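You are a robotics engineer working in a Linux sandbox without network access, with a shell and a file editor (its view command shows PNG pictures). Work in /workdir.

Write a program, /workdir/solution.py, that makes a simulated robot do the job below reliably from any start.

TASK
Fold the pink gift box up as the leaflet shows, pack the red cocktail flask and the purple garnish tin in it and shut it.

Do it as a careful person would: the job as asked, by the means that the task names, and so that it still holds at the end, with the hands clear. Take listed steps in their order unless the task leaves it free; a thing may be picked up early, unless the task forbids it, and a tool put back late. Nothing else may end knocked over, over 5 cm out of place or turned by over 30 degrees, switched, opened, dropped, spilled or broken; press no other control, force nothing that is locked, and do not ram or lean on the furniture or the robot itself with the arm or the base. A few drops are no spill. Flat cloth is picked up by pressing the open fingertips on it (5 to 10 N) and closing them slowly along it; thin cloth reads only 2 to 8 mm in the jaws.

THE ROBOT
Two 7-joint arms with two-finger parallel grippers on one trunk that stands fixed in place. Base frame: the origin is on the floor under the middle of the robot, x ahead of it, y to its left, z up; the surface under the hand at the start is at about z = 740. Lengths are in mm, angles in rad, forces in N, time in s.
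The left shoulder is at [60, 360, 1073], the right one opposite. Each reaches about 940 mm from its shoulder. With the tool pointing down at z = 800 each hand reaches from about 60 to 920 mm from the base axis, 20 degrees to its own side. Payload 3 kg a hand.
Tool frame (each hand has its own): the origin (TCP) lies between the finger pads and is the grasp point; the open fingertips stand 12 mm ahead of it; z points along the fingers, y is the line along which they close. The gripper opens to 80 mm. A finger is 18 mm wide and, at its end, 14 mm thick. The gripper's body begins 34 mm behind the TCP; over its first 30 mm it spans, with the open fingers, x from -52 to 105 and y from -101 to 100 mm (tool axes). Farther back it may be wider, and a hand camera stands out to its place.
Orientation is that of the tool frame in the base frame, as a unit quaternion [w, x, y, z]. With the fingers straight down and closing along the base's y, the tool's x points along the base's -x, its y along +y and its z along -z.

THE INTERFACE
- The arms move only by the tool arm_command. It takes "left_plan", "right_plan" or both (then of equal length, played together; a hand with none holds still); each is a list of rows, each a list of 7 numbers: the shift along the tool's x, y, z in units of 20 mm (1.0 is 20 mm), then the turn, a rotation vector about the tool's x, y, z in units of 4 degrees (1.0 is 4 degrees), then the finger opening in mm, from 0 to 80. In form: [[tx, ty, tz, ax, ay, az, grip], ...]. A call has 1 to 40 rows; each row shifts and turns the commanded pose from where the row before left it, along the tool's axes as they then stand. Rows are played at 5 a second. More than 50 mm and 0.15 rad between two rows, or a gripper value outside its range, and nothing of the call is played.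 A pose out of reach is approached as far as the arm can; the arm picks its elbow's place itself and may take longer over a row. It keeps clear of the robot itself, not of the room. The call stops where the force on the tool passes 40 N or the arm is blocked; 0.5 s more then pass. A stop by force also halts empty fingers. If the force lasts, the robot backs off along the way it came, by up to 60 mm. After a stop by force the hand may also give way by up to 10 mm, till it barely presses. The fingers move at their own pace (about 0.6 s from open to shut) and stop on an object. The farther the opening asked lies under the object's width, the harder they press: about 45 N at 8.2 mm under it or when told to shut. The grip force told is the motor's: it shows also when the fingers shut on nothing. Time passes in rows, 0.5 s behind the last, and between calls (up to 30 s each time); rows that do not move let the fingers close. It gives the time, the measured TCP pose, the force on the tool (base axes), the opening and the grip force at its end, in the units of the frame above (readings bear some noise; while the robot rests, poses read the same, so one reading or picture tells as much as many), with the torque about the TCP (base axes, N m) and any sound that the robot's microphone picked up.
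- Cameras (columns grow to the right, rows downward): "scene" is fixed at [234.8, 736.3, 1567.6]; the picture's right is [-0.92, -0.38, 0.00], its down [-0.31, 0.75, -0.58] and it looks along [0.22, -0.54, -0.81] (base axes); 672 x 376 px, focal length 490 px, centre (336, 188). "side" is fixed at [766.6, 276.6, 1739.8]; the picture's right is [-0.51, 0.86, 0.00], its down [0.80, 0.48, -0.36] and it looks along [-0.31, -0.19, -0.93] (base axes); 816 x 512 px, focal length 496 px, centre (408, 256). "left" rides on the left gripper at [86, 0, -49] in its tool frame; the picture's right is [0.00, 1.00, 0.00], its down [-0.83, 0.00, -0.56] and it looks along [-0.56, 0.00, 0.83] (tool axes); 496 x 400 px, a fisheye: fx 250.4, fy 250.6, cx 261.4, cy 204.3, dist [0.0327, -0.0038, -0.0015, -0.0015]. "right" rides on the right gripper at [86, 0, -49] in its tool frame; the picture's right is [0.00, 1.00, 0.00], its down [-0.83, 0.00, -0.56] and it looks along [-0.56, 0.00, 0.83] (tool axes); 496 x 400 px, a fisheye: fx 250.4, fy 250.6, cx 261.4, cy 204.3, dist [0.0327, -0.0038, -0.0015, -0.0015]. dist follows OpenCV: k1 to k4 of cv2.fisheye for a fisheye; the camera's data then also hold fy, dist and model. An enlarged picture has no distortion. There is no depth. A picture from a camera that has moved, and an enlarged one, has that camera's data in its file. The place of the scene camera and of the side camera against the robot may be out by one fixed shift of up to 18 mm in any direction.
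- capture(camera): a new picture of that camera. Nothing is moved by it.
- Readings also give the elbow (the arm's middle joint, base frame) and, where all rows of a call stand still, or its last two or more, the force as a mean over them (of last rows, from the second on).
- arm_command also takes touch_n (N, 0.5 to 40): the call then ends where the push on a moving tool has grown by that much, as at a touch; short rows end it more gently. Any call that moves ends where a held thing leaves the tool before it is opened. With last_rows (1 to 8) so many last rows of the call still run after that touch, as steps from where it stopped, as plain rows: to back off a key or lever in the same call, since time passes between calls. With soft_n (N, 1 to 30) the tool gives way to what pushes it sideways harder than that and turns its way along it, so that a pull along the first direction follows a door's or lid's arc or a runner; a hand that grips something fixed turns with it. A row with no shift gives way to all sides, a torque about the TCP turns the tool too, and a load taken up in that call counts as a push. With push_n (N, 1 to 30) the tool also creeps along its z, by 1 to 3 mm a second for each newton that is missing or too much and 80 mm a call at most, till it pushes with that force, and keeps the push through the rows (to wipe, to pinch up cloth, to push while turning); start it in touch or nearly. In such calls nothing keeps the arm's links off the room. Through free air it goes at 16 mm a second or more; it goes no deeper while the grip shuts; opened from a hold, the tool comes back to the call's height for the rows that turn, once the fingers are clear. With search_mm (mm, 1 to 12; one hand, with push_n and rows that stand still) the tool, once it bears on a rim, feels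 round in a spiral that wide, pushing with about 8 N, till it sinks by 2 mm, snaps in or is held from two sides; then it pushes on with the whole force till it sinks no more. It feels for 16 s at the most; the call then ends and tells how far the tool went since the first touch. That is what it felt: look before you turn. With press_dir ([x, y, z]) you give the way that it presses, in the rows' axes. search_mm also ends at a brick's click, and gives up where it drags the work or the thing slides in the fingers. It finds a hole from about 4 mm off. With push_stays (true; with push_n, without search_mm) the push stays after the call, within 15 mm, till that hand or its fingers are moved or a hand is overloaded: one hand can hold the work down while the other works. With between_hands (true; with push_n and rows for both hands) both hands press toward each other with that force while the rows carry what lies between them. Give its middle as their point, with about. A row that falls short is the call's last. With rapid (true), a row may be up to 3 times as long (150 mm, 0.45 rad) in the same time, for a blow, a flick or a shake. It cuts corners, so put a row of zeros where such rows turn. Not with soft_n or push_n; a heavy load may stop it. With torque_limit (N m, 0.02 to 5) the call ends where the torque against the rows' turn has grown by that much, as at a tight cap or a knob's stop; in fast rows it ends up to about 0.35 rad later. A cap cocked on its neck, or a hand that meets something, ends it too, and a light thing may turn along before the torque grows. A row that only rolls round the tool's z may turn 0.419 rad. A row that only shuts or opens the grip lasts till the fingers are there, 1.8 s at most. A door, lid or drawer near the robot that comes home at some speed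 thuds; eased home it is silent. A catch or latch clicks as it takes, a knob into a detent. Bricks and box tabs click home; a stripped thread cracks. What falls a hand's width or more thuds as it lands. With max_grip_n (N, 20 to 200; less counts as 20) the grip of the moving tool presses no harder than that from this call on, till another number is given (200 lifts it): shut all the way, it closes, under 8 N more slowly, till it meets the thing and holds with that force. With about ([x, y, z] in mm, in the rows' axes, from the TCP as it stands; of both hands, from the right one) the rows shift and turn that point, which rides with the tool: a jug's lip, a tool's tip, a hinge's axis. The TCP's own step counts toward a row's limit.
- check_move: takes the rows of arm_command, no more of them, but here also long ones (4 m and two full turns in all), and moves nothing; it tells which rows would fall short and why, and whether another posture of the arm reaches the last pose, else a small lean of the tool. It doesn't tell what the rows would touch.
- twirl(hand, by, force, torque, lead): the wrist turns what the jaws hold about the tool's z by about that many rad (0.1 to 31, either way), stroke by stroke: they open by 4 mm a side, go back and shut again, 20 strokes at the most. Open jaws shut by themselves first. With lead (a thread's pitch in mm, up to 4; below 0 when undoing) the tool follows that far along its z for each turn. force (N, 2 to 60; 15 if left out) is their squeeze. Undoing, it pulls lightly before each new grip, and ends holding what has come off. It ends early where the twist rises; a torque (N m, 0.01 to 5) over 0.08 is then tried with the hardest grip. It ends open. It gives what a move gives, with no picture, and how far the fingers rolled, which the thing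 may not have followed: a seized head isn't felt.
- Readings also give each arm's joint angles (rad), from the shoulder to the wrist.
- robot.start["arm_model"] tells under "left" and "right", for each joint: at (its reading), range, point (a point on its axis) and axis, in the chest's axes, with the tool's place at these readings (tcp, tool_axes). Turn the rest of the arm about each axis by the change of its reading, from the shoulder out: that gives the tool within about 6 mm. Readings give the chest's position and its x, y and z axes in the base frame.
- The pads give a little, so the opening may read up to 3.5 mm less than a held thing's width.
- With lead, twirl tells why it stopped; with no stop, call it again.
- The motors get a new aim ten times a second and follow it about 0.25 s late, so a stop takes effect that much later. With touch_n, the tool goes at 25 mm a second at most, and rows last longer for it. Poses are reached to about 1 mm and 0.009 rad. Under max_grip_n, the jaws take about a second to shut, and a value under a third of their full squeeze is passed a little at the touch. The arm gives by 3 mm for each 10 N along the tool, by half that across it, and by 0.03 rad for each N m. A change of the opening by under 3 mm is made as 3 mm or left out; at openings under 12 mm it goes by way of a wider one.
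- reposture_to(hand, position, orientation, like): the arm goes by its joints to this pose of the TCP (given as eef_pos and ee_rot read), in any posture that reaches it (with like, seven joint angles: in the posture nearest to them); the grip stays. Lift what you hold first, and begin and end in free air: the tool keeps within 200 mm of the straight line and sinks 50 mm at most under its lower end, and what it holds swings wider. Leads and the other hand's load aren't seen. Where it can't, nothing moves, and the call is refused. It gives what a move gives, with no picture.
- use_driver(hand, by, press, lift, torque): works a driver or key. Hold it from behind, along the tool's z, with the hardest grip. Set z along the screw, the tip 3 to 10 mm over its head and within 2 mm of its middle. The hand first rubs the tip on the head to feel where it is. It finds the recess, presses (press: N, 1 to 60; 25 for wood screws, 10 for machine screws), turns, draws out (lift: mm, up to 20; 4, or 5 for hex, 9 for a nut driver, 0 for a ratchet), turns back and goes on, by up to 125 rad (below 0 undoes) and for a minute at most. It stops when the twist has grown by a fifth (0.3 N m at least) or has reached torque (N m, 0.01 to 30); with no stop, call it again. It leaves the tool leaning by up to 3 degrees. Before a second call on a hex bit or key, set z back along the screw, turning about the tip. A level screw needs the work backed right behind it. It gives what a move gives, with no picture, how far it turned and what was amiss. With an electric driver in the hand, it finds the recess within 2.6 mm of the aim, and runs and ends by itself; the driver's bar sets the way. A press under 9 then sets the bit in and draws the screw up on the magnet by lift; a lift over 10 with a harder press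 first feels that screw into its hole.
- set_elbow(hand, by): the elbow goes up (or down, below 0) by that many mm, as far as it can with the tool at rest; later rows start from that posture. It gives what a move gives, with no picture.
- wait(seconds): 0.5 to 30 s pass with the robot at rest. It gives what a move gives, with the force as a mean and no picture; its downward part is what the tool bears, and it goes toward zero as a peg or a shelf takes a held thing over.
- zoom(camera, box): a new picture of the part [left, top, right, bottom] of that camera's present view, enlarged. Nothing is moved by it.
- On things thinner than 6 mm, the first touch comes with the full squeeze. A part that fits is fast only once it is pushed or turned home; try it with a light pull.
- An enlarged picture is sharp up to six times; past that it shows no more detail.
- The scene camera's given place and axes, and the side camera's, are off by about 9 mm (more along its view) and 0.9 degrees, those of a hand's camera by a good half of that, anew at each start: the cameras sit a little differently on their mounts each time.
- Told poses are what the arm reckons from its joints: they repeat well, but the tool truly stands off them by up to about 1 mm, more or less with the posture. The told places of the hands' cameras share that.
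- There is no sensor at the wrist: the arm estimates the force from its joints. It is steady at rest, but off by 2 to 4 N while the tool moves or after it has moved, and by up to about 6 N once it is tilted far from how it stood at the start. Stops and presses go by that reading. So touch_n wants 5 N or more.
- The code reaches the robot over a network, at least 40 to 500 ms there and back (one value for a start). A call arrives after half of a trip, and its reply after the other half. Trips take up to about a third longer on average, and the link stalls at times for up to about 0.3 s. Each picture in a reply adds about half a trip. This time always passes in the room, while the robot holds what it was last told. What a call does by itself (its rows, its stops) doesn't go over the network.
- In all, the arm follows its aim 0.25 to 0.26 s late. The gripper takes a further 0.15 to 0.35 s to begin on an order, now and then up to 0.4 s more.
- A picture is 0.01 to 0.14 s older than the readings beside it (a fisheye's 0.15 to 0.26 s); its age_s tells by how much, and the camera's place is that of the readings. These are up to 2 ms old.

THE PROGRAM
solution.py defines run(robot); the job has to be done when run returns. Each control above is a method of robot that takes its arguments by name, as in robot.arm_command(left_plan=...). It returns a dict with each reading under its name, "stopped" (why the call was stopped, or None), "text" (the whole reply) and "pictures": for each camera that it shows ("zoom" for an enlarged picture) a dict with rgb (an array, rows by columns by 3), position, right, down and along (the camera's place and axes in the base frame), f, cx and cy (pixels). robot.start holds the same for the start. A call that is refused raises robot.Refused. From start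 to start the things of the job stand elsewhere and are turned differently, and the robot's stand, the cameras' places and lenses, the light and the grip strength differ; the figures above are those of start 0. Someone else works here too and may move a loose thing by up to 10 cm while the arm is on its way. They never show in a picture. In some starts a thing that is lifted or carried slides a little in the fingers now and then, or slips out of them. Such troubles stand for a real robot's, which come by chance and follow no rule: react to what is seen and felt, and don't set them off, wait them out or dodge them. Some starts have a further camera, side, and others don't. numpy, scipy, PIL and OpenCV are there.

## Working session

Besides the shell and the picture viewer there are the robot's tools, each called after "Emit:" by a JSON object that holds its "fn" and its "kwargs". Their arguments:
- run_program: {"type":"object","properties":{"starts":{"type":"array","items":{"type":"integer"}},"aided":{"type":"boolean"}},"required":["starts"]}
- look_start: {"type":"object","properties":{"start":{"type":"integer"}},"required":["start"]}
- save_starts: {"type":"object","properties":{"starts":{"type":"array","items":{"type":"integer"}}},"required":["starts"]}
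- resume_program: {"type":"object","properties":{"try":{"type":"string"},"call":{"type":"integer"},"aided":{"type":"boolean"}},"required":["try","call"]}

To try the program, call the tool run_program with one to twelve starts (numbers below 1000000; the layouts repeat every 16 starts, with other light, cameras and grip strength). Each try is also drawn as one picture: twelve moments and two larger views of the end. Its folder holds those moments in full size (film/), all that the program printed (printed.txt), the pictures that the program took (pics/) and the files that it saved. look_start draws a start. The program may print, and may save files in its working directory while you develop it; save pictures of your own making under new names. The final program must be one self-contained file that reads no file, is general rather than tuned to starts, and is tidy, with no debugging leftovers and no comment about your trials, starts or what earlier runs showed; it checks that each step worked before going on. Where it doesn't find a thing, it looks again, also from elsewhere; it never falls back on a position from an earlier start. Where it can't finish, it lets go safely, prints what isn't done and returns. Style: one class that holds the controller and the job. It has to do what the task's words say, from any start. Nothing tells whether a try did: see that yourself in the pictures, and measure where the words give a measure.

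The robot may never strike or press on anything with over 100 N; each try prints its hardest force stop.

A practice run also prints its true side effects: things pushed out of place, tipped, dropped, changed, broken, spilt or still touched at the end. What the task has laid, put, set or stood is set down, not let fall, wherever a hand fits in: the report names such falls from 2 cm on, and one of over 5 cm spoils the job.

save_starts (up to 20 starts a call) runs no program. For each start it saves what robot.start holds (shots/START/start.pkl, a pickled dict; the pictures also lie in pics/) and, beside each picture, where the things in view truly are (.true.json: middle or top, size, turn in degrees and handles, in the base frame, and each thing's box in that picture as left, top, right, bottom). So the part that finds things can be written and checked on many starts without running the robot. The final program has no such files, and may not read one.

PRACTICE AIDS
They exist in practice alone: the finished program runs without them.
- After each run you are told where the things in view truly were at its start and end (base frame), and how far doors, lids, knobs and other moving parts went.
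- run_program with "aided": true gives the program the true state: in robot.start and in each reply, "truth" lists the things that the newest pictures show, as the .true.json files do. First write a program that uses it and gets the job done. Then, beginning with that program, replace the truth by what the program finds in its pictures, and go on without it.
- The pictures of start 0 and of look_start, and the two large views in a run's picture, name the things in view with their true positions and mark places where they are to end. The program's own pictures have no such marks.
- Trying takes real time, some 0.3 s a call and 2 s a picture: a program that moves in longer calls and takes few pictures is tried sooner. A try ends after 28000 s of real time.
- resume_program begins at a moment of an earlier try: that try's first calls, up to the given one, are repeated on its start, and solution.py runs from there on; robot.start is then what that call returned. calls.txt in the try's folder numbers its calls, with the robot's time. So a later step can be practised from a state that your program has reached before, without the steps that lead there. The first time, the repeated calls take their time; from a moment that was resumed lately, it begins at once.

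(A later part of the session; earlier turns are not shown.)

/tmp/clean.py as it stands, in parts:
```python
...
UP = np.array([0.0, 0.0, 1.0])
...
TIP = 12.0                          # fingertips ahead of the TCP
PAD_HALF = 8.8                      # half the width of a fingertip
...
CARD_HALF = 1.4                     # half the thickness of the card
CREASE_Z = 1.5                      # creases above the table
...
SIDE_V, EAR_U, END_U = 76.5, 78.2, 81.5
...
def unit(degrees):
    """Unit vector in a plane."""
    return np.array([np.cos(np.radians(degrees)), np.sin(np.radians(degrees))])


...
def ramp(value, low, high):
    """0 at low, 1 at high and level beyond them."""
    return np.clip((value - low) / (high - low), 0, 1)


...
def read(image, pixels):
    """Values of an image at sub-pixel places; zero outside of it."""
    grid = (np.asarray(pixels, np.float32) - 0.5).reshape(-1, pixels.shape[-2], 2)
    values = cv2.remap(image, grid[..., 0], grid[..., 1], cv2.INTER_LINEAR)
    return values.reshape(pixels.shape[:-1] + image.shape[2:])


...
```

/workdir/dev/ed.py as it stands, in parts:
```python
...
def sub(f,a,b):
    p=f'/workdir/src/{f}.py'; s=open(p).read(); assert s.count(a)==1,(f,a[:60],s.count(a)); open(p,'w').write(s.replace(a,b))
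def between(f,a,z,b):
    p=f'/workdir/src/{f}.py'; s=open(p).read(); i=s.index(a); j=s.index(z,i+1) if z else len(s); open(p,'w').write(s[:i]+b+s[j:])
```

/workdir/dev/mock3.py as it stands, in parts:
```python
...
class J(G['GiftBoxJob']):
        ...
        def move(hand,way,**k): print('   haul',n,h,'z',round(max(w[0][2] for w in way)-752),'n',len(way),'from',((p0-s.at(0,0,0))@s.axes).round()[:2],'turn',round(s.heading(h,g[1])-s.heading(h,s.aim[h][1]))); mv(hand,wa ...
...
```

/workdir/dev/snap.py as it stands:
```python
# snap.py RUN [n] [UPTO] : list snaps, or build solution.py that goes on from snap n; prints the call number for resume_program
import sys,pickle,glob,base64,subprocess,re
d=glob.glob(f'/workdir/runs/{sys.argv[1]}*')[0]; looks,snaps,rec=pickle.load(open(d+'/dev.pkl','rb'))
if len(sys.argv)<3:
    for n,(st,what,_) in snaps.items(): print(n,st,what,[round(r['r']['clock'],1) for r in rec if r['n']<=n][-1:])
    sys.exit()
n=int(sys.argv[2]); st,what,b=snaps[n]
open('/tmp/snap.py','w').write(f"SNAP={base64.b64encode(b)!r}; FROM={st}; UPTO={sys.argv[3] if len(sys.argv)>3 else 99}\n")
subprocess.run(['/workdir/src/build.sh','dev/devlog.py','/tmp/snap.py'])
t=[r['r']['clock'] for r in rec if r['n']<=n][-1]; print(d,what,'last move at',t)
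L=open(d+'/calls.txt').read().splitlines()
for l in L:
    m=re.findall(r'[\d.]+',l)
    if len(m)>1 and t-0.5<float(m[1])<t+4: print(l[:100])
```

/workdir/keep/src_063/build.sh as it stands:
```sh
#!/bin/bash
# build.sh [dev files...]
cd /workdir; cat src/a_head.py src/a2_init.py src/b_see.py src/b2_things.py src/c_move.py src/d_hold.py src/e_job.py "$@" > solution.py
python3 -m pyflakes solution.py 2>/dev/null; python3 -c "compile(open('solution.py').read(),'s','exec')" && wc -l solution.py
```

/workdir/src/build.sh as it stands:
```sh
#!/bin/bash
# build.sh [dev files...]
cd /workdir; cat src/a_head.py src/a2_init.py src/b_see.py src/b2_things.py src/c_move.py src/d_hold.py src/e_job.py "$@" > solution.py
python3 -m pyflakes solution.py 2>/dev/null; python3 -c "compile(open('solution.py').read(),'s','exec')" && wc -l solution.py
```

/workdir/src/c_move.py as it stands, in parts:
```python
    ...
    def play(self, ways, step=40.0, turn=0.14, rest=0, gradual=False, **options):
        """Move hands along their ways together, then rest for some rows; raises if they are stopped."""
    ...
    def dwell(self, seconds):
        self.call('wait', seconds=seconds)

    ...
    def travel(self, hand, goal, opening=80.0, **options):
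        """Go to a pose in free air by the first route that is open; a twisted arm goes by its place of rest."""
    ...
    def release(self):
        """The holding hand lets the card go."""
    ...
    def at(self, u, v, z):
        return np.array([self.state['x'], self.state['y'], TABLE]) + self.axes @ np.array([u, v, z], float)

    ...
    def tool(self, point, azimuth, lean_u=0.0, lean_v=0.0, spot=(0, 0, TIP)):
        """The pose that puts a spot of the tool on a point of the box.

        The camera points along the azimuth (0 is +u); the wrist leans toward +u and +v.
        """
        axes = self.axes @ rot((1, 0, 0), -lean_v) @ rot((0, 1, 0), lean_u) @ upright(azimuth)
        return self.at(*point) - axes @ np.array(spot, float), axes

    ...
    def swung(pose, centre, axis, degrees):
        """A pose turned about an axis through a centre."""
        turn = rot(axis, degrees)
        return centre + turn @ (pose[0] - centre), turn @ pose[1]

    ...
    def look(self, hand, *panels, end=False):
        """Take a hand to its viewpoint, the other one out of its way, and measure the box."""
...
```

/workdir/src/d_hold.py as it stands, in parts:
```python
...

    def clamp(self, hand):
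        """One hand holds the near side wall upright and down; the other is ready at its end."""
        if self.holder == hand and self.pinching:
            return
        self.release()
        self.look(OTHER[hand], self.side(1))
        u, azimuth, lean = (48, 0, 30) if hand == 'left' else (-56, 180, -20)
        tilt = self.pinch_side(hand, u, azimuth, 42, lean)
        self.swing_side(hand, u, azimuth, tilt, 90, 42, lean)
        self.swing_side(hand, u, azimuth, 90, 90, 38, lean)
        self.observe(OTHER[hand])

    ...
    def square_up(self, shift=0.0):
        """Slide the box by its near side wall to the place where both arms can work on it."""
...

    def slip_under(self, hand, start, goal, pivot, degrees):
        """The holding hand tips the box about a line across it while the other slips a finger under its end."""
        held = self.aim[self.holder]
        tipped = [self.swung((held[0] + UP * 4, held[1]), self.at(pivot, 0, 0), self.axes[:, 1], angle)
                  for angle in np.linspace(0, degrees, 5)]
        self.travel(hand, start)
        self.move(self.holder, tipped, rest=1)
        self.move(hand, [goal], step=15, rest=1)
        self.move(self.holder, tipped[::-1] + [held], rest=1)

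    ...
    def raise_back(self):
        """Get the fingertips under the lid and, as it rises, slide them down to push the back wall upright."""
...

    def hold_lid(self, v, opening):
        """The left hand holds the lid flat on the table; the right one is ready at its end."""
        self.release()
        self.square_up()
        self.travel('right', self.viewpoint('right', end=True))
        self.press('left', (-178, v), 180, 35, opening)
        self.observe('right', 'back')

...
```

View /workdir/runs/064_start64/film.png

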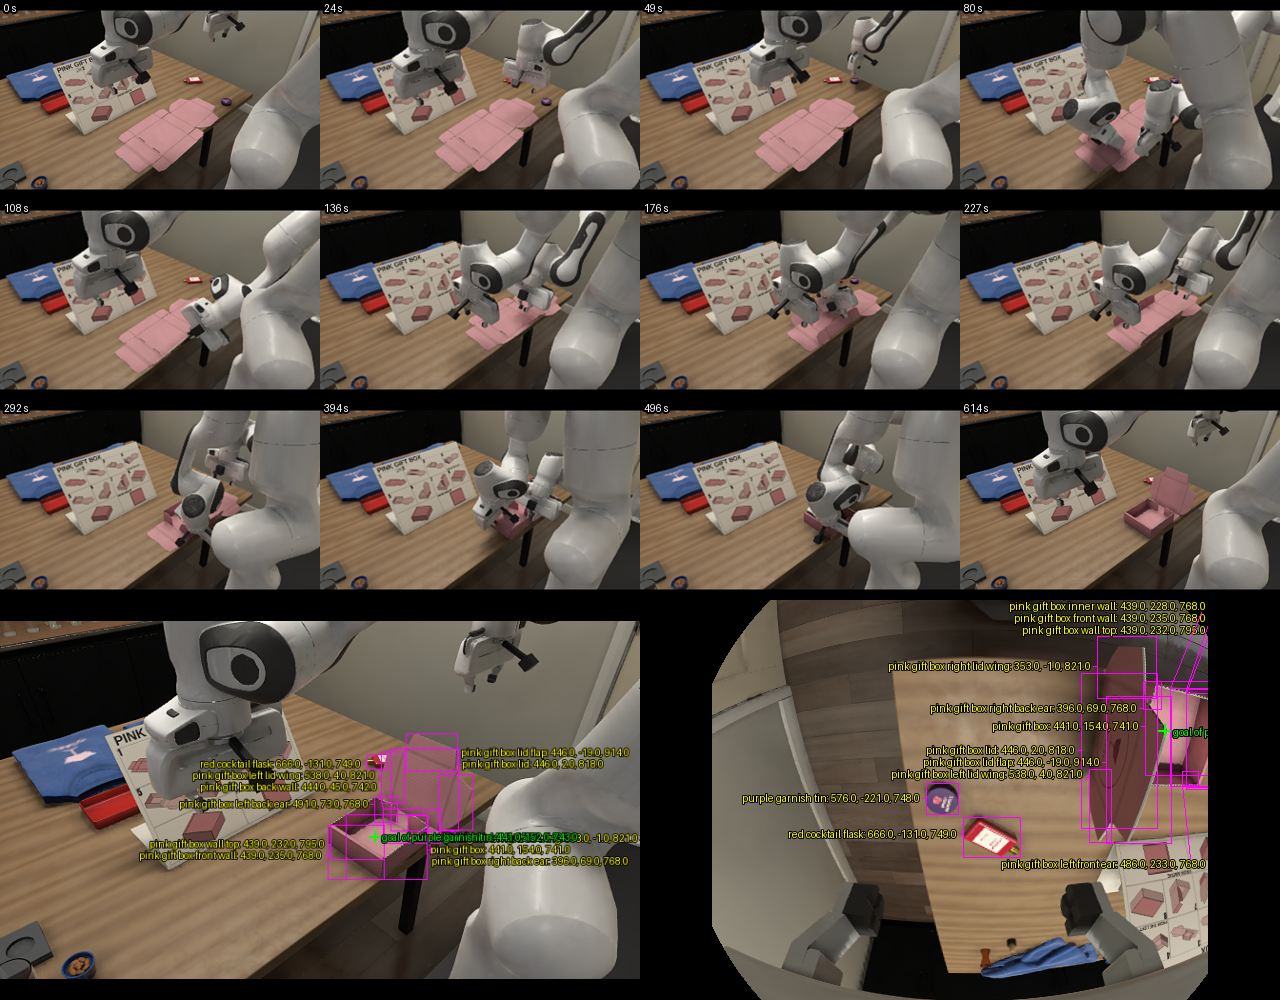

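```bash
cd /workdir; awk '/def crease_wing/,/# -+ shutting/' keep/src_063/d_hold.py; grep -n "def fold_back" -B8 -A14 keep/src_063/e_job.py; python3 dev/snap.py 062_start64
```

```text
    def crease_wing(self, sv):
        """Bend a wing of the lid so far that it stays upright."""
        name = part('wing', sv)
        self.release()
        self.square_up()
        self.look('right', end=True)
        self.press('left', (-178, -45 * sv), 180, 35, 0)
        self.observe('right')
        detour = [self.tool((-370, -121, 140), 90)] if sv < 0 else []     # round the left arm
        self.move('right', detour, rest=1)
        self.fold('right', name, (-226, sv * WING_V), (0, sv), (1, 0), 90, WING, 24, 158, 16, 26)
        self.move('right', detour, rest=1)
        self.release()
        self.look('right', part('wing', 1), part('wing', -1), end=True)

    def crease_flap(self):
        self.release()
        self.look('right', end=True)
        self.press('left', (-178, 0), 180, 35, 60)
        self.observe('right')
        self.fold('right', 'flap', (FLAP_U, 0), (-1, 0), (0, 1), 180, FLAP, 50, 90, 3)
        self.release()
        self.look('right', 'flap', end=True)

    def raise_back(self):
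        """Take the flap between the fingers and, with the lid kept taut, swing the back wall upright."""
        def holding(angle, lean, taut=0.0, radius=24.0):
            crease = np.array([-END_U, CREASE_Z]) + (WALL + LID + taut) * unit(180 - angle)
            return self.along_u(*(crease + radius * unit(90 - lean)), lean, 0, v=-44)
        self.square_up()
        self.clamp('left')
        start = self.state['back']
        lean = max(-20, start + self.state['flap'] - 90)
        self.travel('right', holding(start, lean, radius=64), 60)
        self.move('right', [holding(start, lean)], step=15, rest=1)
        if not 1.2 < self.grip('right', 0) < 5:
            raise RuntimeError('the fingers missed the flap')
        self.move('right', [holding(*pose, 4) for pose in np.linspace((start, lean), (96, 0), 14)], step=13, rest=1)
        self.dwell(14)
        self.move('right', [holding(*pose, 1) for pose in np.linspace((96, 0), (46, 46), 8)], step=25, rest=1)
        self.dwell(3)       # this bends the flap in again
        self.move('right', [holding(*pose, 1) for pose in np.linspace((46, 46), (44, 8), 4)], step=25, rest=1)
        self.state.update(back=44.0, flap=52.0)
        self.let_go('right', 50, 45, 10)
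        self.look('right', 'back', 'flap')

    # ------------------------------------------------------------ shutting
348-            for sv in (-1, 1):
349-                name = part(kind, sv)
350-                self.fold_step(f'fold in a {kind}', lambda: self.fold_ear(name, su, sv), 66, name)
351-
352-    def fold_front(self):
353-        self.fold_step('raise the front wall', self.raise_front, 30, 'front')
354-        self.step('lock the front wall', self.roll_front, lambda: self.clicks and self.state['front'] > 80, STRIP)
355-
356:    def fold_back(self):
357-        self.step('make room', self.make_room)
358-        for sv in (1, -1, 1):
359-            self.fold_step('crease a wing', lambda: self.crease_wing(sv), 85, part('wing', sv))
360-        self.fold_step('crease the flap', self.crease_flap, 35, 'flap')
361-        self.step('raise the back wall', self.raise_back, lambda: self.state['back'] > 32, ('back', 'lid', 'flap'))
362-
363-    def pack_things(self):
364-        for name in THINGS:
365-            self.step(f'pack the {name}', lambda: self.pack(name), lambda: self.inside(name, *self.things[name]))
366-
367-    def shut_box(self):
368-        self.step('shut the lid', self.shut_lid, lambda: self.lid_slope() < 5 and abs(self.state['back'] - 90) < 9,
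369-                  ('back', 'lid', 'flap'))
370-
0 0 survey the table []
20 0 make room [18.9]
55 1 raise the near side [52.6]
82 1 raise the far side [95.8]
127 1 set the sides upright [164.8]
167 2 fold in a front ear [229.3]
185 2 fold in a front ear [260.1]
194 2 fold in a back ear [280.7]
218 2 fold in a back ear [318.2]
226 3 raise the front wall [337.4]
253 3 lock the front wall [377.9]
284 4 make room [435.1]
292 4 crease a wing [445.7]
318 4 crease a wing [501.1]
365 4 crease the flap [586.5]
388 4 raise the back wall [619.8]
421 5 pack the flask [686.0]
449 5 pack the tin [719.2]
471 6 shut the lid [747.6]
```

```bash
cd /workdir && grep -h "raise_back\|bring_lid" runs/062_start*/log.txt | cut -c1-160; python3 dev/trace.py 062_start64 380 440 | grep -i "raise_back\|lift_lid" | cut -c1-200
```

```text
[686] #421 raise_back r n150 0.90 (454,148,87) e[-1.7 -2.2 -0. ] ba42/34 fl51/46
[762] #485 bring_lid_over r n188 0.94 (455,148,88) e[-1.5 -2.3 -0.1] ba37/31 li5 fl49/46
[813] #413 raise_back r n196 0.91 (504,165,88) e[ 0.   0.1 -0.3] ba41/38 fl48/46
[908] #476 bring_lid_over r n203 0.96 (504,169,89) e[ 0.   0.3 -0.1] ba38/36 li2 fl47/46
[832] #446 raise_back r n187 0.98 (499,168,88) e[-1.2  0.6 -0.4] ba41/41 fl57/49
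[927] #514 bring_lid_over r n215 0.97 (498,173,88) e[-1.2  0.5 -0.4] ba39/40 li0 fl49/49
[823] #510 raise_back r n185 0.93 (556,184,89) e[-0.6  0.6  0.3] ba44/40 fl57/48
[903] #572 bring_lid_over r n185 0.94 (557,187,90) e[0.2 1.6 0.4] ba34/39 li12 fl45/48
[716] #364 raise_back r n179 0.94 (593,156,91) e[-1.4 -0.8 -0.2] ba42/37 fl54/48
[811] #427 bring_lid_over r n190 0.95 (592,158,92) e[-1.7 -1.1 -0.2] ba39/36 li4 fl51/48
[692] #356 raise_back r n184 0.92 (554,178,89) e[ 1.3 -0.8 -0.2] ba41/34 fl50/46 be+79/85
[784] #418 bring_lid_over r n202 0.95 (555,181,90) e[ 1.  -1.9 -0. ] ba37/34 li5 fl48/46
[680] #423 raise_back r n175 0.94 (494,162,89) e[-0.3 -2.  -0.3] ba42/38 fl51/49
[761] #492 bring_lid_over r n189 0.96 (494,164,90) e[-0.4 -1.3 -0.2] ba40/38 li3 fl51/49
[832] #499 raise_back r n206 0.95 (583,174,90) e[-1.5  2.  -0. ] ba41/40 fl49/48
[914] #561 bring_lid_over r n209 0.95 (582,178,91) e[-1.5  2.2 -0. ] ba40/39 li0 fl48/48
#406 644 raise_back/travel r[-309.7  -43.1   61.3] F[-1  1  2] g60.0  
#407 645 fold_back/raise_back r[-295.5  -44.4   23.8] F[-2  0  2] g60.0  
#408 647 raise_back/grip r[-294.2  -43.7   24. ] F[-2  0  2] g2.6 T(456,150,87) fl68 
#409 656 fold_back/raise_back r[-59.9 -44.9 235.2] F[-3  3  1] g2.6 T(457,149,88) in91 ba72 li26 fl-12 s+89 be+88 
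#410 656 fold_back/raise_back r[-60.  -44.8 235.1] F[-3  3  0] g2.6  
#411 671 raise_back/dwell T(457,150,88) ba75 li23 
#412 674 fold_back/raise_back r[-207.7  -44.5  168.2] F[ 3  3 -1] g2.6 T(457,149,87) li18 fl84 be+84 s-89 
#413 677 raise_back/dwell T(457,150,87) 
#414 679 fold_back/raise_back r[-225.6  -44.   169.6] F[ 2  1 -3] g2.6 T(456,150,87) li11 fl50 be+85 
#415 680 raise_back/let_go r[-224.9  -44.9  170.1] F[ 1  2 -2] g2.6 T(457,150,88) 
#417 683 raise_back/let_go r[-216.4  -44.9  224. ] F[-1  2 -1] g50.4 ba34 
```

```bash
cd /workdir && cat dev/ed.py && cat dev/mall.sh && sed -n 1,200p dev/mock3.py
```

```text
# from ed import sub, between : exact edits in src/
def sub(f,a,b):
    p=f'/workdir/src/{f}.py'; s=open(p).read(); assert s.count(a)==1,(f,a[:60],s.count(a)); open(p,'w').write(s.replace(a,b))
def between(f,a,z,b):
    p=f'/workdir/src/{f}.py'; s=open(p).read(); i=s.index(a); j=s.index(z,i+1) if z else len(s); open(p,'w').write(s[:i]+b+s[j:])
#!/bin/bash
cd /workdir; python3 dev/mock3.py 0 1 2 3 4 5 6 7 > /tmp/m1.txt 2>&1 &  python3 dev/mock3.py 8 9 10 11 12 13 14 15 > /tmp/m2.txt 2>&1; wait; cat /tmp/m1.txt /tmp/m2.txt | grep -v 'hand-hand.*short 0\|^The box is folded\|r7$'
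# kinematic stand-in with joints and arm-arm clearance:  mock3.py [-v] starts...
import sys,pickle,json,traceback,numpy as np
sys.path.insert(0,'/workdir/dev')
from arm import *
G={}; exec(open('/workdir/solution.py').read(),G); G['print']=print
V='-v' in sys.argv
np.set_printoptions(precision=2,suppress=True,linewidth=200)
H=('left','right')
EDGE={0:(360,-280),1:(410,-280),2:(410,-325),3:(460,-225),4:(510,-425),5:(460,-430),6:(410,-280),7:(510,-230),8:(410,-280),9:(460,-370),10:(460,-330),11:(410,-425),12:(360,-425),13:(360,-330),14:(460,-425),15:(510,-430)}
def truth(s):
    import glob; T={}
    for f in glob.glob(f'/workdir/shots/{s}/pics/*.true.json'):
        t=json.load(open(f)); T.update({x['name']:x for x in (t['things'] if isinstance(t,dict) else t)})
    return T
class R:
    class Refused(Exception): pass
    def __init__(m,s):
        m.start=pickle.load(open(f'/workdir/shots/{s}/start.pkl','rb')); m.s=dict(m.start); m.s['text']=''; m.s['stopped']=None; m.n=0
        m.q={h:track(h,m.s[h+'_joint angles'],*m.pose(h))[0] for h in H}; m.log=[]; m.sync()
    def pose(m,h):
        q=m.s[h+'_ee_rot']; return np.array(m.s[h+'_eef_pos']),Rot.from_quat([*q[1:],q[0]]).as_matrix()
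    def sync(m):
        for h in H: m.s[h+'_joint angles']=list(m.q[h]); m.s[h+'_elbow']=list(fk(h,m.q[h])[2][3])
    def follow(m,plans):
        q=dict(m.q); X={h:m.pose(h) for h in H}; worst=(999,'',''); short=0; lim=(9,'')
        for i in range(max(len(p) for p in plans.values())):
            for h,p in plans.items():
                r=p[i]
                if not any(r[:6]): continue
                x,M=X[h]; n=int(max(np.linalg.norm(r[:3])*20/30,np.linalg.norm(r[3:6])*4/6))+1; d=M@np.array(r[:3])*20/n; Q=Rot.from_rotvec(np.radians(np.array(r[3:6])*4)/n).as_matrix()
                for _ in range(n): x=x+d; M=M@Q; q[h],e=track(h,q[h],x,M)
                X[h]=x,M; short=max(short,e); g=np.minimum(q[h]-RG[:,0],RG[:,1]-q[h]); lim=min(lim,(round(g.min(),2),f'{h[0]}{g.argmin()+1}'))
            if np.linalg.norm(X['left'][0]-X['right'][0])<420 and any(any(p[i][:6]) for p in plans.values()): worst=min(worst,clear(q['left'],q['right'],*[m.s[h+'_gripper_width'] for h in H]))
        return q,X,worst,short,lim
    def note(m,worst,short,lim):
        st=[f.name for f in traceback.extract_stack() if f.filename=='<string>']; k=max([i for i,n in enumerate(st) if n=='step'] or [0])
        m.log.append(('/'.join(n for n in st[k+1:] if n not in('<lambda>','play','call','move')),worst,short,lim,[round(swivel(h,m.q[h])) for h in H]))
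    def arm_command(m,left_plan=None,right_plan=None,**k):
        m.s=dict(m.s); m.n+=1; plans={h:p for h,p in zip(H,(left_plan,right_plan)) if p}
        for p in plans.values():
            assert 1<=len(p)<=40,len(p); json.dumps(p)
            for r in p: assert np.linalg.norm(r[:3])*20<=50 and np.radians(np.linalg.norm(r[3:6])*4)<=.15 and 0<=r[6]<=80,r
        m.q,X,*res=m.follow(plans); m.note(*res)
        for h,p in plans.items():
            r=p[-1]; q=Rot.from_matrix(X[h][1]).as_quat(); m.s[h+'_eef_pos']=list(X[h][0]); m.s[h+'_ee_rot']=[q[3],*q[:3]]; m.s[h+'_gripper_width']={0:2.6,40:51}.get(r[6],r[6])
            m.s[h+'_ft_force']=[0,0,25*(abs(np.linalg.norm(p[0][:3])*20-1.1)<.12)]
        m.s['clock']+=len(left_plan or right_plan)*.2+.8; m.s['text']='heard: click'; m.sync()
        return m.s
    def reposture_to(m,hand,position,orientation,like):
        json.dumps([position,orientation,like]); m.s=dict(m.s); m.s[hand+'_eef_pos']=position; m.s[hand+'_ee_rot']=orientation; m.n+=1
        q,e=track(hand,like,*m.pose(hand)); assert e<3,e; q0=m.q[hand]; worst=(999,'',''); dev=0
        for t in np.linspace(0,1,6):
            m.q={**m.q,hand:q0+(q-q0)*t}; worst=min(worst,clear(m.q['left'],m.q['right'])); dev=max(dev,np.linalg.norm(fk(hand,m.q[hand])[0]-position))
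        m.note(worst,0,(9,'')); m.dev.append(round(dev)); m.sync(); m.s['clock']+=1.5; return m.s
    dev=[]
    def check_move(m,**k):
        assert all(1<=len(p)<=40 for p in k.values()) and len({len(p) for p in k.values()})==1; json.dumps(k); m.n+=1
        _,_,worst,short,lim=m.follow({h[:-5]:p for h,p in k.items()})
        if short>3 or worst[0]<-8:
            if V: print('   check',traceback.extract_stack()[-5].name,worst,round(short),lim)
            return {'short':1,'text':''}
        return {'text':''}
    def wait(m,seconds): m.s['clock']+=seconds; return m.s
    def capture(m,camera): m.n+=1; return {**m.s,'pictures':m.start['pictures']}
class J(G['GiftBoxJob']):
    def survey(s):
        T=truth(s.no); b=T['pink gift box']; s.state.update(x=b['centre'][0],y=b['centre'][1],yaw=(b['yaw']-90)%360); s.edge,s.table_end=EDGE[s.no%16]
        f=T['red cocktail flask']; t=T.get('purple garnish tin',{'centre':[865,46]})
        s.things={'flask':(np.array(f['centre'][:2])-9.5*G['unit'](f['yaw']+90),f['yaw']+90),'tin':(np.array(t['centre'][:2],float),0)}
        next(s.overviews()); list(s.calibration_views())
    def choose_station(s):
        super().choose_station(); s.lee={n:s.leeway(n,*s.things[n]) for n in s.things}
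    def make_view(s,h,p): return None
    def plan_view(s,*a): return np.ones((180,310))
    def observe(s,h,*p):
        s.robot.n+=1
        for n in p:
            if 'wing' in n and s.state[n]>0: s.state[n]=92
            if n=='back' and s.state['flap']>0 and s.state[n]==44 and not hasattr(s,'sag'): s.state[n]=s.sag=26
        return 0
    def find(s,n,h=0): return 0
    def find_box(s,*p): s.park()
    def put(s,h,pose,o):
        super().put(h,pose,o); n=s.cur; s.things[n]=(pose[0][:2],np.degrees(np.arctan2(pose[1][1,0],pose[1][0,0]))+s.rel if o>70 else 0)
        if o>70: print("   put",h,n,pose[0].round(),round(s.things[n][1]),s.state["front"]>0,s.state["back"]>0)
    def haul(s,h,n,g,c=()):
        mv=s.move; p0=s.aim[h][0]
        def move(hand,way,**k): print('   haul',n,h,'z',round(max(w[0][2] for w in way)-752),'n',len(way),'from',((p0-s.at(0,0,0))@s.axes).round()[:2],'turn',round(s.heading(h,g[1])-s.heading(h,s.aim[h][1]))); mv(hand,way,**k)
        s.move=move; super().haul(h,n,g,c); del s.move
    def pick(s,h,n,*a): s.cur=n; p=super().pick(h,n,*a); s.rel=s.things[n][1]-np.degrees(np.arctan2(p[1][1,0],p[1][0,0])); return p
if __name__=='__main__':
  for st in [a for a in sys.argv[1:] if a!='-v']:
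    r=R(st); j=J(r); j.no=int(st); j.run(); print("START",st,{n:round(j.lee[n]) for n in j.lee},'calls',r.n,'time',round(r.s['clock']),j.station,'reposture',r.dev if V else (len(r.dev),max(r.dev or [0]))); R.dev=[]
    last=None; out=[]
    for name,w,short,lim,sw in r.log:
        top=name.split('/')[0]
        if not out or out[-1][0]!=top: out.append([top,(999,),0,(9,''),None,''])
        o=out[-1]
        if w<o[1]: o[1]=w; o[4]=sw; o[5]=name[len(top):]
        o[2]=max(o[2],short); o[3]=min(o[3],lim)
    for top,w,short,lim,sw,sub in out:
        if V or w[0]<18 or short>2 or lim[0]<.03: print(f'  {top+sub:44} {w[0]:4.0f} {"-".join(w[1:]):14} sw{sw} short {short:.0f} lim {lim[0]} {lim[1]}')
```

```bash
cd /workdir && cat src/b_see.py | sed -n 1,120p; awk '/def raise_front/,/def on_strip/' keep/src_063/d_hold.py
```

```text
    # ------------------------------------------------------------ pictures

    def make_view(self, hand, picture):
        """A hand camera's picture, with maps of the colours that matter."""
        rgb = cv2.GaussianBlur(picture['rgb'].astype(np.float32), (0, 0), 0.8)
        red, green, blue = cv2.split(rgb)
        light = (red + green + blue) / 3 + 10
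        view = {**picture, 'hand': hand, 'axes': np.column_stack([picture[key] for key in ('right', 'down', 'along')])}
        usable = (light > 28) & self.unhidden(view)
        magenta = (red + blue - 2 * green) / light
        warmth = (red - blue) / light
        if hand not in self.cast:
            warm = usable & (warmth > np.percentile(warmth[usable], 60))
            wood = warm & (magenta < np.percentile(magenta[warm], 20) + 0.1)
            self.cast[hand] = np.median(magenta[wood]), np.median(warmth[wood])
        magenta -= self.cast[hand][0]
        warmth -= self.cast[hand][1]
        pink = ramp(magenta, 0.1, 0.26)
        level = np.clip(magenta, 0, 0.6) * usable
        groove = ramp(cv2.morphologyEx(level, cv2.MORPH_BLACKHAT, np.ones((9, 9), np.uint8)), 0.05, 0.3)
        wood = ramp(warmth, -0.26, -0.16) * (1 - pink)
        maps = {'usable': 1, 'pink': pink, 'wood': wood, 'ink': magenta * light,
                'vote': 1.2 * pink - 0.8 * wood - 0.2,
                'groove': cv2.GaussianBlur(groove, (0, 0), 1.0),
                'orange': red - blue, 'yellow': (green - blue) / light,
                'flask': ramp(warmth, 0.0, 0.12) * magenta,
                'tin': ramp(warmth, -0.28, -0.38) * ramp(magenta, 0.08, 0.18) * (warmth > -1)}
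        return {**view, **{key: (value * usable).astype(np.float32) for key, value in maps.items()}}

    def unhidden(self, view):
        """The pixels of a view that neither its own gripper's body nor the other hand fills."""
        mask = np.ones(view['rgb'].shape[:2], np.uint8)
        mask[int(0.87 * len(mask)):] = 0
        place, axes = self.pose(OTHER[view['hand']])
        for block in HAND_BLOCKS:
            points = np.stack(np.meshgrid(*(np.linspace(*span, 4) for span in block)), -1).reshape(-1, 3)
            points = place + points @ axes.T
            ahead = points[(points - view['position']) @ view['along'] > -20]
            if len(ahead):
                cv2.fillConvexPoly(mask, cv2.convexHull(self.project(view, ahead).astype(np.int32)), 0)
        return mask > 0

    def camera(self, view, state=None):
        """Place and axes of a view's camera, corrected for how it sits on its mount."""
        mount = np.array([(state or self.state)[view['hand'], k] for k in range(6)])
        return view['position'] + view['axes'] @ mount[:3], view['axes'] @ cv2.Rodrigues(np.radians(mount[3:]))[0]

    def project(self, view, points, state=None):
        """Pixels of points in a fisheye view."""
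        place, axes = self.camera(view, state)
        x, y, z = np.moveaxis((points - place) @ axes, -1, 0)
        radius = np.hypot(x, y) + 1e-9
        angle = np.arctan2(radius, z)
        bend = np.polyval([*view['dist'][::-1], 1], np.minimum(angle, 1.4) ** 2)
        scale = angle * bend / radius
        return np.stack([view['cx'] + view['f'] * x * scale, view['cy'] + view['fy'] * y * scale], -1)

    def plan_view(self, view, key, height=0.0, cell=CELL):
        """One of a view's maps, laid out on a level plane: rows are x, columns y."""
        x, y = np.meshgrid(np.arange(*AREA[0], cell), np.arange(*AREA[1], cell), indexing='ij')
        return read(view[key], self.project(view, np.stack([x, y, np.full_like(x, TABLE + height)], -1)))

    # ------------------------------------------------------------ box model

    @staticmethod
    def panel_frames(state):
        """Turns and shifts that take each panel from the flat blank to its place.

        A tipped box lies on its lid and not on its base.
        """
        frames = {'base': (rot(UP, state['yaw']), np.array([state['x'], state['y'], TABLE + CREASE_Z]))}
        for name, (parent, crease, out, _) in PANELS.items():
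            if parent:
                turn, shift = frames[parent]
                fold, crease = rot((out[1], -out[0], 0), state[name]), np.array([*crease, 0.0])
                frames[name] = turn @ fold, shift + turn @ (crease - fold @ crease)
        turns, shifts = (np.array(column) for column in zip(*frames.values()))
        if state['tipped']:
            tip = turns[0] @ frames['lid'][0].T
            return tip @ turns, shifts[0] + (shifts - frames['lid'][1]) @ tip.T
        return turns, shifts

    def outline(self, state, lift=0.0):
        """The outline samples in the room, raised off the middle of the card by lift."""
        turns, shifts = (a[SAMPLES['panel']] for a in self.panel_frames(state))
        return np.einsum('nij,nj->ni', turns, SAMPLES['at'] + np.outer(lift, UP)) + shifts

    def render(self, view, state):
        """What a view should show: the box's silhouette and the pixels of its outlines."""
        turns, shifts = self.panel_frames(state)
        eye = self.camera(view, state)[0]
        facing = np.sign(np.einsum('ni,ni->n', eye - shifts, turns[:, :, 2]))
        lift = CARD_HALF * facing[SAMPLES['panel']]
        pixels = self.project(view, self.outline(state, lift), state)
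        mask = np.zeros(view['pink'].shape, np.uint8)
        for ring in RINGS:
            cv2.fillPoly(mask, [np.rint((pixels[ring] - 0.5) * 8).astype(np.int32)], 1, shift=3)
        return mask.astype(np.float32), pixels, lift

    def visible_edges(self, view, state):
        """Which outline samples no panel hides, and which of these show a cut face."""
        turns, shifts = self.panel_frames(state)
        eye, points = self.camera(view, state)[0], self.outline(state)
        seen = SAMPLES['kind'] > 0
        for index, (turn, shift) in enumerate(zip(turns, shifts)):
            start, end = (points - shift) @ turn, (eye - shift) @ turn
            crosses = (start[:, 2] * end[2] < 0) & (np.abs(start[:, 2]) > 2)
            hit = start + (end - start) * (start[:, 2:] / (start[:, 2:] - end[2] + 1e-9))
            seen &= ~(crosses & (read(self.panel_map, hit[:, :2] + MAP_ORIGIN) == index + 1))
        sight = eye - points
        out = np.einsum('nij,nj->ni', turns[SAMPLES['panel']], SAMPLES['out'])
        width = 2 * CARD_HALF * view['f'] * np.einsum('ni,ni->n', out, sight) / np.einsum('ni,ni->n', sight, sight)
        cut = (SAMPLES['kind'] == 2) & (width > 1.3) & (points[:, 2] > TABLE + 8)
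        return seen, seen & (cut | (SAMPLES['kind'] == 3))

    def agreement(self, views, state, grooves=False):
        """How well a state of the box explains the pink in the views."""
        score = 0.0
        for view in views:
            score += float(np.vdot(self.render(view, state)[0], view['vote']))
    def raise_front(self):
        """Tip the box, slip a finger under the front strip and stand the front wall up."""
        self.clamp('right')
        held = self.aim['right']
        tipped = [self.swung((held[0] + UP * 4, held[1]), self.at(-79, 0, 0), self.axes[:, 1], -angle)
                  for angle in np.linspace(0, 14, 5)]
        self.travel('left', self.along_u(225, 20, 42, 40))
        self.move('right', tipped, rest=1)
        self.move('left', [self.along_u(160, 20, 42, 40)], step=15, rest=1)
        self.move('right', tipped[::-1] + [held], rest=1)
        arc = (25, 80, 42), (37, 78, 40), (50, 76, 34), (62, 74, 26), (75, 72, 16), (88, 72, 8), (94, 72, 6)
        self.move('left', [self.along_u(*(radius * unit(angle) + [END_U, CREASE_Z]), lean, 40)
                           for angle, radius, lean in arc], rest=1)
        self.dwell(5)
        self.move('left', [self.along_u(*pose, 40) for pose in ((100, 76, 6), (150, 85, 10), (190, 130, 20))])
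        self.state['front'] = 50.0
        self.look('left', 'front')

    def on_strip(self, rim, inner, radius, lean, gap=None):
```

```bash
cd /workdir && cat > /tmp/e1.py <<'EOF'
import sys; sys.path.insert(0,'/workdir/dev')
from ed import *
import subprocess
old=open('/workdir/keep/src_063/d_hold.py').read()
rf=old[old.index('    def raise_front'):old.index('    def on_strip')]
between('d_hold','    def slip_under','    def on_strip',rf)
between('d_hold','    def raise_back','    def hold_lid','''    def raise_back(self):
        """Tip the box forward, set the fingertips behind the back wall and stand it up as the box comes down.

        A push on the lid would bend the lid's own crease instead.
        """
        def tipped(pose, degrees):
            return self.swung(pose, self.at(END_U, 0, 0), self.axes[:, 1], degrees)

        def behind(angle, radius):
            u, z = [-END_U, CREASE_Z] + radius * unit(180 - angle) + CARD_HALF * unit(270 - angle)
            return self.tool((u, -20, z), 180, angle - 127, spot=(-PAD_HALF, 0, TIP))
        self.release()
        self.square_up()
        self.clamp('left', (0, 0, 5))
        place, axes = self.aim['left']
        angles = np.linspace(self.state['back'] - 3, 91, 34)
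        tips = 0.45 * (91 - angles)
        left = [tipped((place + UP * 4 * ramp(tip, 0, 6), axes), tip) for tip in tips]
        right = [tipped(behind(angle, 46), tip) for angle, tip in zip(angles, tips)]
        clear = self.tool((-345, -20, 170), 180, -75)
        self.travel('right', clear)
        self.move('left', left[::-2] + left[:1], rest=1)
        self.move('right', right[:1], step=15, rest=1)
        self.play({'left': left, 'right': right}, rest=1)
        self.dwell(14)
        self.move('right', [behind(*pose) for pose in ((78, 85), (65, 120), (55, 155), (45, 200))] + [clear], step=15)
        self.state['back'] = 48.0
        self.look('right', 'back')

''')
sub('d_hold','''    def clamp(self, hand):
        """One hand holds the near side wall upright and down; the other is ready at its end."""''','''    def clamp(self, hand, hold=None):
        """One hand holds the near side wall upright and down; the other is ready at its end."""''')
sub('d_hold',"u, azimuth, lean = (48, 0, 30) if hand == 'left' else (-56, 180, -20)","u, azimuth, lean = hold or ((48, 0, 30) if hand == 'left' else (-56, 180, -20))")
EOF
python3 /tmp/e1.py && sed -i "s/and s.state\[n\]==44 and not hasattr(s,'sag'): s.state\[n\]=s.sag=26/and s.state[n]==48 and not hasattr(s,'sag'): s.state[n]=s.sag=26/" dev/mock3.py && src/build.sh && python3 dev/mock3.py -v 0 4 | grep -v "^   haul\|^   put" | tail -70
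```

```text
1689 solution.py
   check raise_near_side (np.float64(9.36550605328037), 'hand', 'hand') 7 (np.float64(0.0), 'l2')
The box is folded, packed and shut.
START 0 {'flask': 65, 'tin': -94} calls 481 time 886 [451.  150.3] reposture [1, 0, 3, 1, 1, 1, 4, 0, 1, 0, 4, 2, 0, 4, 0, 0, 0, 1, 3, 1, 6, 1, 0, 1, 2, 1, 3, 0, 3, 1, 0, 1, 3, 7, 3, 2]
  overviews/park/travel/straighten              225 hand-hand      sw[-7, 0] short 0 lim 0.4 l4
  calibration_views                              83 hand-hand      sw[0, 3] short 0 lim 0.0 r7
  make_room/park/travel                         133 motor-l6       sw[-6, -4] short 0 lim 0.14 r7
  raise_near_side/fold                           13 hand-hand      sw[11, -3] short 0 lim 0.46 l4
  raise_far_side/square_up/pinch_side/approach/travel   14 upper-l6       sw[-6, -7] short 0 lim 0.22 l4
  set_sides/fold                                 18 hand-hand      sw[5, 17] short 0 lim 0.22 l4
  fold_ear                                       11 motor-l7       sw[-5, 17] short 0 lim 0.06 l4
  raise_front                                     7 hand-hand      sw[2, 15] short 0 lim 0.14 l4
  roll_front/lock_tabs/squeeze/insist            19 hand-hand      sw[3, 15] short 0 lim 0.22 l4
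  make_room/park/travel/straighten              244 motor-l6       sw[1, 2] short 0 lim 0.23 l4
  raise_back                                     74 hand-finger    sw[5, 6] short 0 lim 0.11 l4
  crease_wing/fold                               14 hand-hand      sw[17, 9] short 0 lim 0.2 l4
  crease_flap/fold                               32 cam-hand       sw[13, 2] short 0 lim 0.22 l4
  raise_back/clamp/pinch_side/approach/travel    68 l7-hand        sw[0, -10] short 0 lim 0.0 r1
  pack/pick/travel                               27 motor-hand     sw[0, -5] short 0 lim 0.0 r7
  shut_lid/lower_lid/bring_lid_over              27 motor-hand     sw[2, -14] short 0 lim 0.0 r7
  stand_clear/let_go                            198 motor-hand     sw[0, 10] short 0 lim 0.34 l4
The box is folded, packed and shut.
START 4 {'flask': 115, 'tin': 154} calls 450 time 858 [601.   160.99] reposture [2, 2, 1, 1, 0, 1, 1, 1, 1, 0, 1, 1, 3, 1, 2, 0, 0, 1, 2, 1, 6, 1, 1, 0, 1, 0, 1, 0, 4, 0, 2, 1]
  overviews/park/travel/straighten              303 hand-hand      sw[6, 0] short 0 lim 0.4 l4
  calibration_views                              82 hand-hand      sw[3, 14] short 0 lim 0.35 l7
  raise_near_side/fold                           13 hand-hand      sw[4, 11] short 0 lim 0.49 l4
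  raise_far_side/fold                            18 motor-l6       sw[4, 15] short 0 lim 0.49 l4
  set_sides/fold                                 18 hand-hand      sw[3, 18] short 0 lim 0.45 r2
  fold_ear                                       16 hand-hand      sw[0, 16] short 0 lim 0.44 l4
  raise_front                                     7 hand-hand      sw[1, 13] short 0 lim 0.55 r6
  roll_front/lock_tabs/squeeze/insist            19 hand-hand      sw[2, 13] short 0 lim 0.71 l4
  make_room                                     999                swNone short 0 lim 0.49 l4
  raise_back                                     74 hand-finger    sw[9, 12] short 0 lim 0.42 l4
  crease_wing/fold                               13 hand-hand      sw[10, 3] short 0 lim 0.62 l4
  crease_flap/fold                               32 cam-hand       sw[8, 7] short 0 lim 0.7 r4
  raise_back/clamp/pinch_side/approach/travel    68 l7-hand        sw[7, 3] short 0 lim 0.56 l4
  pack/pick/travel                               29 motor-hand     sw[2, -7] short 0 lim 0.18 r7
  shut_lid/tuck_flap                             46 hand-hand      sw[7, -6] short 0 lim 0.07 r7
  stand_clear/let_go                            199 motor-hand     sw[4, -1] short 0 lim 0.49 l4
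```

```bash
cd /workdir && python3 dev/snap.py 062_start64 292 | head -1
```

```text
1774 solution.pyException ignored on flushing sys.stdout:
BrokenPipeError: [Errno 32] Broken pipe
```

Emit:
{"fn": "resume_program", "kwargs": {"try": "062_start64", "call": 292, "aided": true}}

```text
start 64: the program ran to its end; ended at 672 s after 130 calls; force stops 0; side effects: none; picture: runs/065_start64/film.png
truly, at the start (base frame, mm): pink gift box middle [458.0, 306.0, 741.0], turned -176.0 degrees; red cocktail flask middle [666.0, -131.0, 749.0], turned -35.0 degrees; pink gift box inside top [458.0, 304.0, 743.0], turned -176.0 degrees; purple garnish tin middle [408.0, -93.0, 748.0], turned 162.0 degrees; pink gift box wall top middle [448.0, 444.0, 741.0], turned to -0.0 degrees (shut 90.0, open 0.0); pink gift box front wall middle [450.0, 414.0, 741.0], turned to -0.0 degrees (shut 90.0, open 0.0); pink gift box inner wall middle [446.0, 473.0, 741.0], turned to -0.0 degrees (shut 90.0, open 0.0); pink gift box left front ear middle [553.0, 421.0, 741.0], turned to -0.0 degrees (shut 90.0, open 0.0); pink gift box right front ear middle [348.0, 406.0, 741.0], turned to -0.0 degrees (shut 90.0, open 0.0); pink gift box left side middle [561.0, 314.0, 741.0], turned to -0.0 degrees (shut 90.0, open 0.0); pink gift box lid flap middle [481.0, -3.0, 741.0], turned to 0.0 degrees (shut 90.0, open 0.0); pink gift box right side middle [355.0, 298.0, 741.0], turned to -0.0 degrees (shut 90.0, open 0.0); pink gift box lid middle [474.0, 95.0, 741.0], turned to 0.0 degrees (shut 90.0, open 0.0); pink gift box left lid wing middle [567.0, 99.0, 741.0], turned to 0.0 degrees (shut 90.0, open 0.0); leaflet middle [780.0, 341.0, 873.0], turned -88.0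 degrees; pink gift box back wall middle [466.0, 198.0, 741.0], turned to -0.0 degrees (shut 90.0, open 0.0)
truly, at the end (base frame, mm): pink gift box middle [434.0, 148.0, 785.0], turned -173.0 degrees; red cocktail flask middle [666.0, -131.0, 749.0], turned -35.0 degrees; pink gift box inside top [434.0, 145.0, 785.0], turned -173.0 degrees; purple garnish tin middle [576.0, -221.0, 748.0], turned 162.0 degrees; pink gift box lid flap middle [473.0, -147.0, 742.0], turned to 0.1 degrees (shut 90.0, open 0.0); pink gift box right lid wing middle [389.0, -62.0, 762.0], turned to 91.7 degrees (shut 90.0, open 0.0); pink gift box lid middle [460.0, -49.0, 742.0], turned to -0.4 degrees (shut 90.0, open 0.0); pink gift box left lid wing middle [552.0, -41.0, 742.0], turned to 0.3 degrees (shut 90.0, open 0.0); pink gift box front wall middle [427.0, 202.0, 851.0], turned to 89.5 degrees (shut 90.0, open 0.0); pink gift box wall top middle [429.0, 185.0, 872.0], turned to 81.7 degrees (shut 90.0, open 0.0); pink gift box inner wall middle [428.0, 196.0, 848.0], turned to 97.5 degrees (shut 90.0, open 0.0); pink gift box right back ear middle [398.0, 60.0, 765.0], turned to 85.4 degrees (shut 90.0, open 0.0); pink gift box left back ear middle [492.0, 72.0, 765.0], turned to 85.3 degrees (shut 90.0, open 0.0); pink gift box back wall middle [446.0, 53.0, 742.0], turned to 32.5 degrees (shut 90.0, open 0.0); pink gift box right side middle [360.0, 124.0, 808.0], turned to 89.9 degrees (shut 90.0, open 0.0); red oak chip tin middle [445.0, 770.0, 763.0], turned -90.0 degrees
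truly, parts that move: pink gift box wall top turns from 90 (shut) to 0 (open) degrees: -0 at the start, -0 to 89.2 on the way, 81.7 at the end; pink gift box front wall turns from 90 (shut) to 0 (open) degrees: -0 at the start, -0 to 89.5 on the way, 89.5 at the end; pink gift box inner wall turns from 90 (shut) to 0 (open) degrees: -0 at the start, -0 to 97.5 on the way, 97.5 at the end; pink gift box left front ear turns from 90 (shut) to 0 (open) degrees: -0 at the start, -0 to 89.9 on the way, 89.6 at the end; pink gift box right front ear turns from 90 (shut) to 0 (open) degrees: -0 at the start, -0 to 89.6 on the way, 89.6 at the end; pink gift box left side turns from 90 (shut) to 0 (open) degrees: -0 at the start, -0 to 89.8 on the way, 89.8 at the end; pink gift box lid flap turns from 90 (shut) to 0 (open) degrees: 0 at the start, 0 to 0.1 on the way, 0.1 at the end; pink gift box right side turns from 90 (shut) to 0 (open) degrees: -0 at the start, -0 to 90.1 on the way, 89.9 at the end
```

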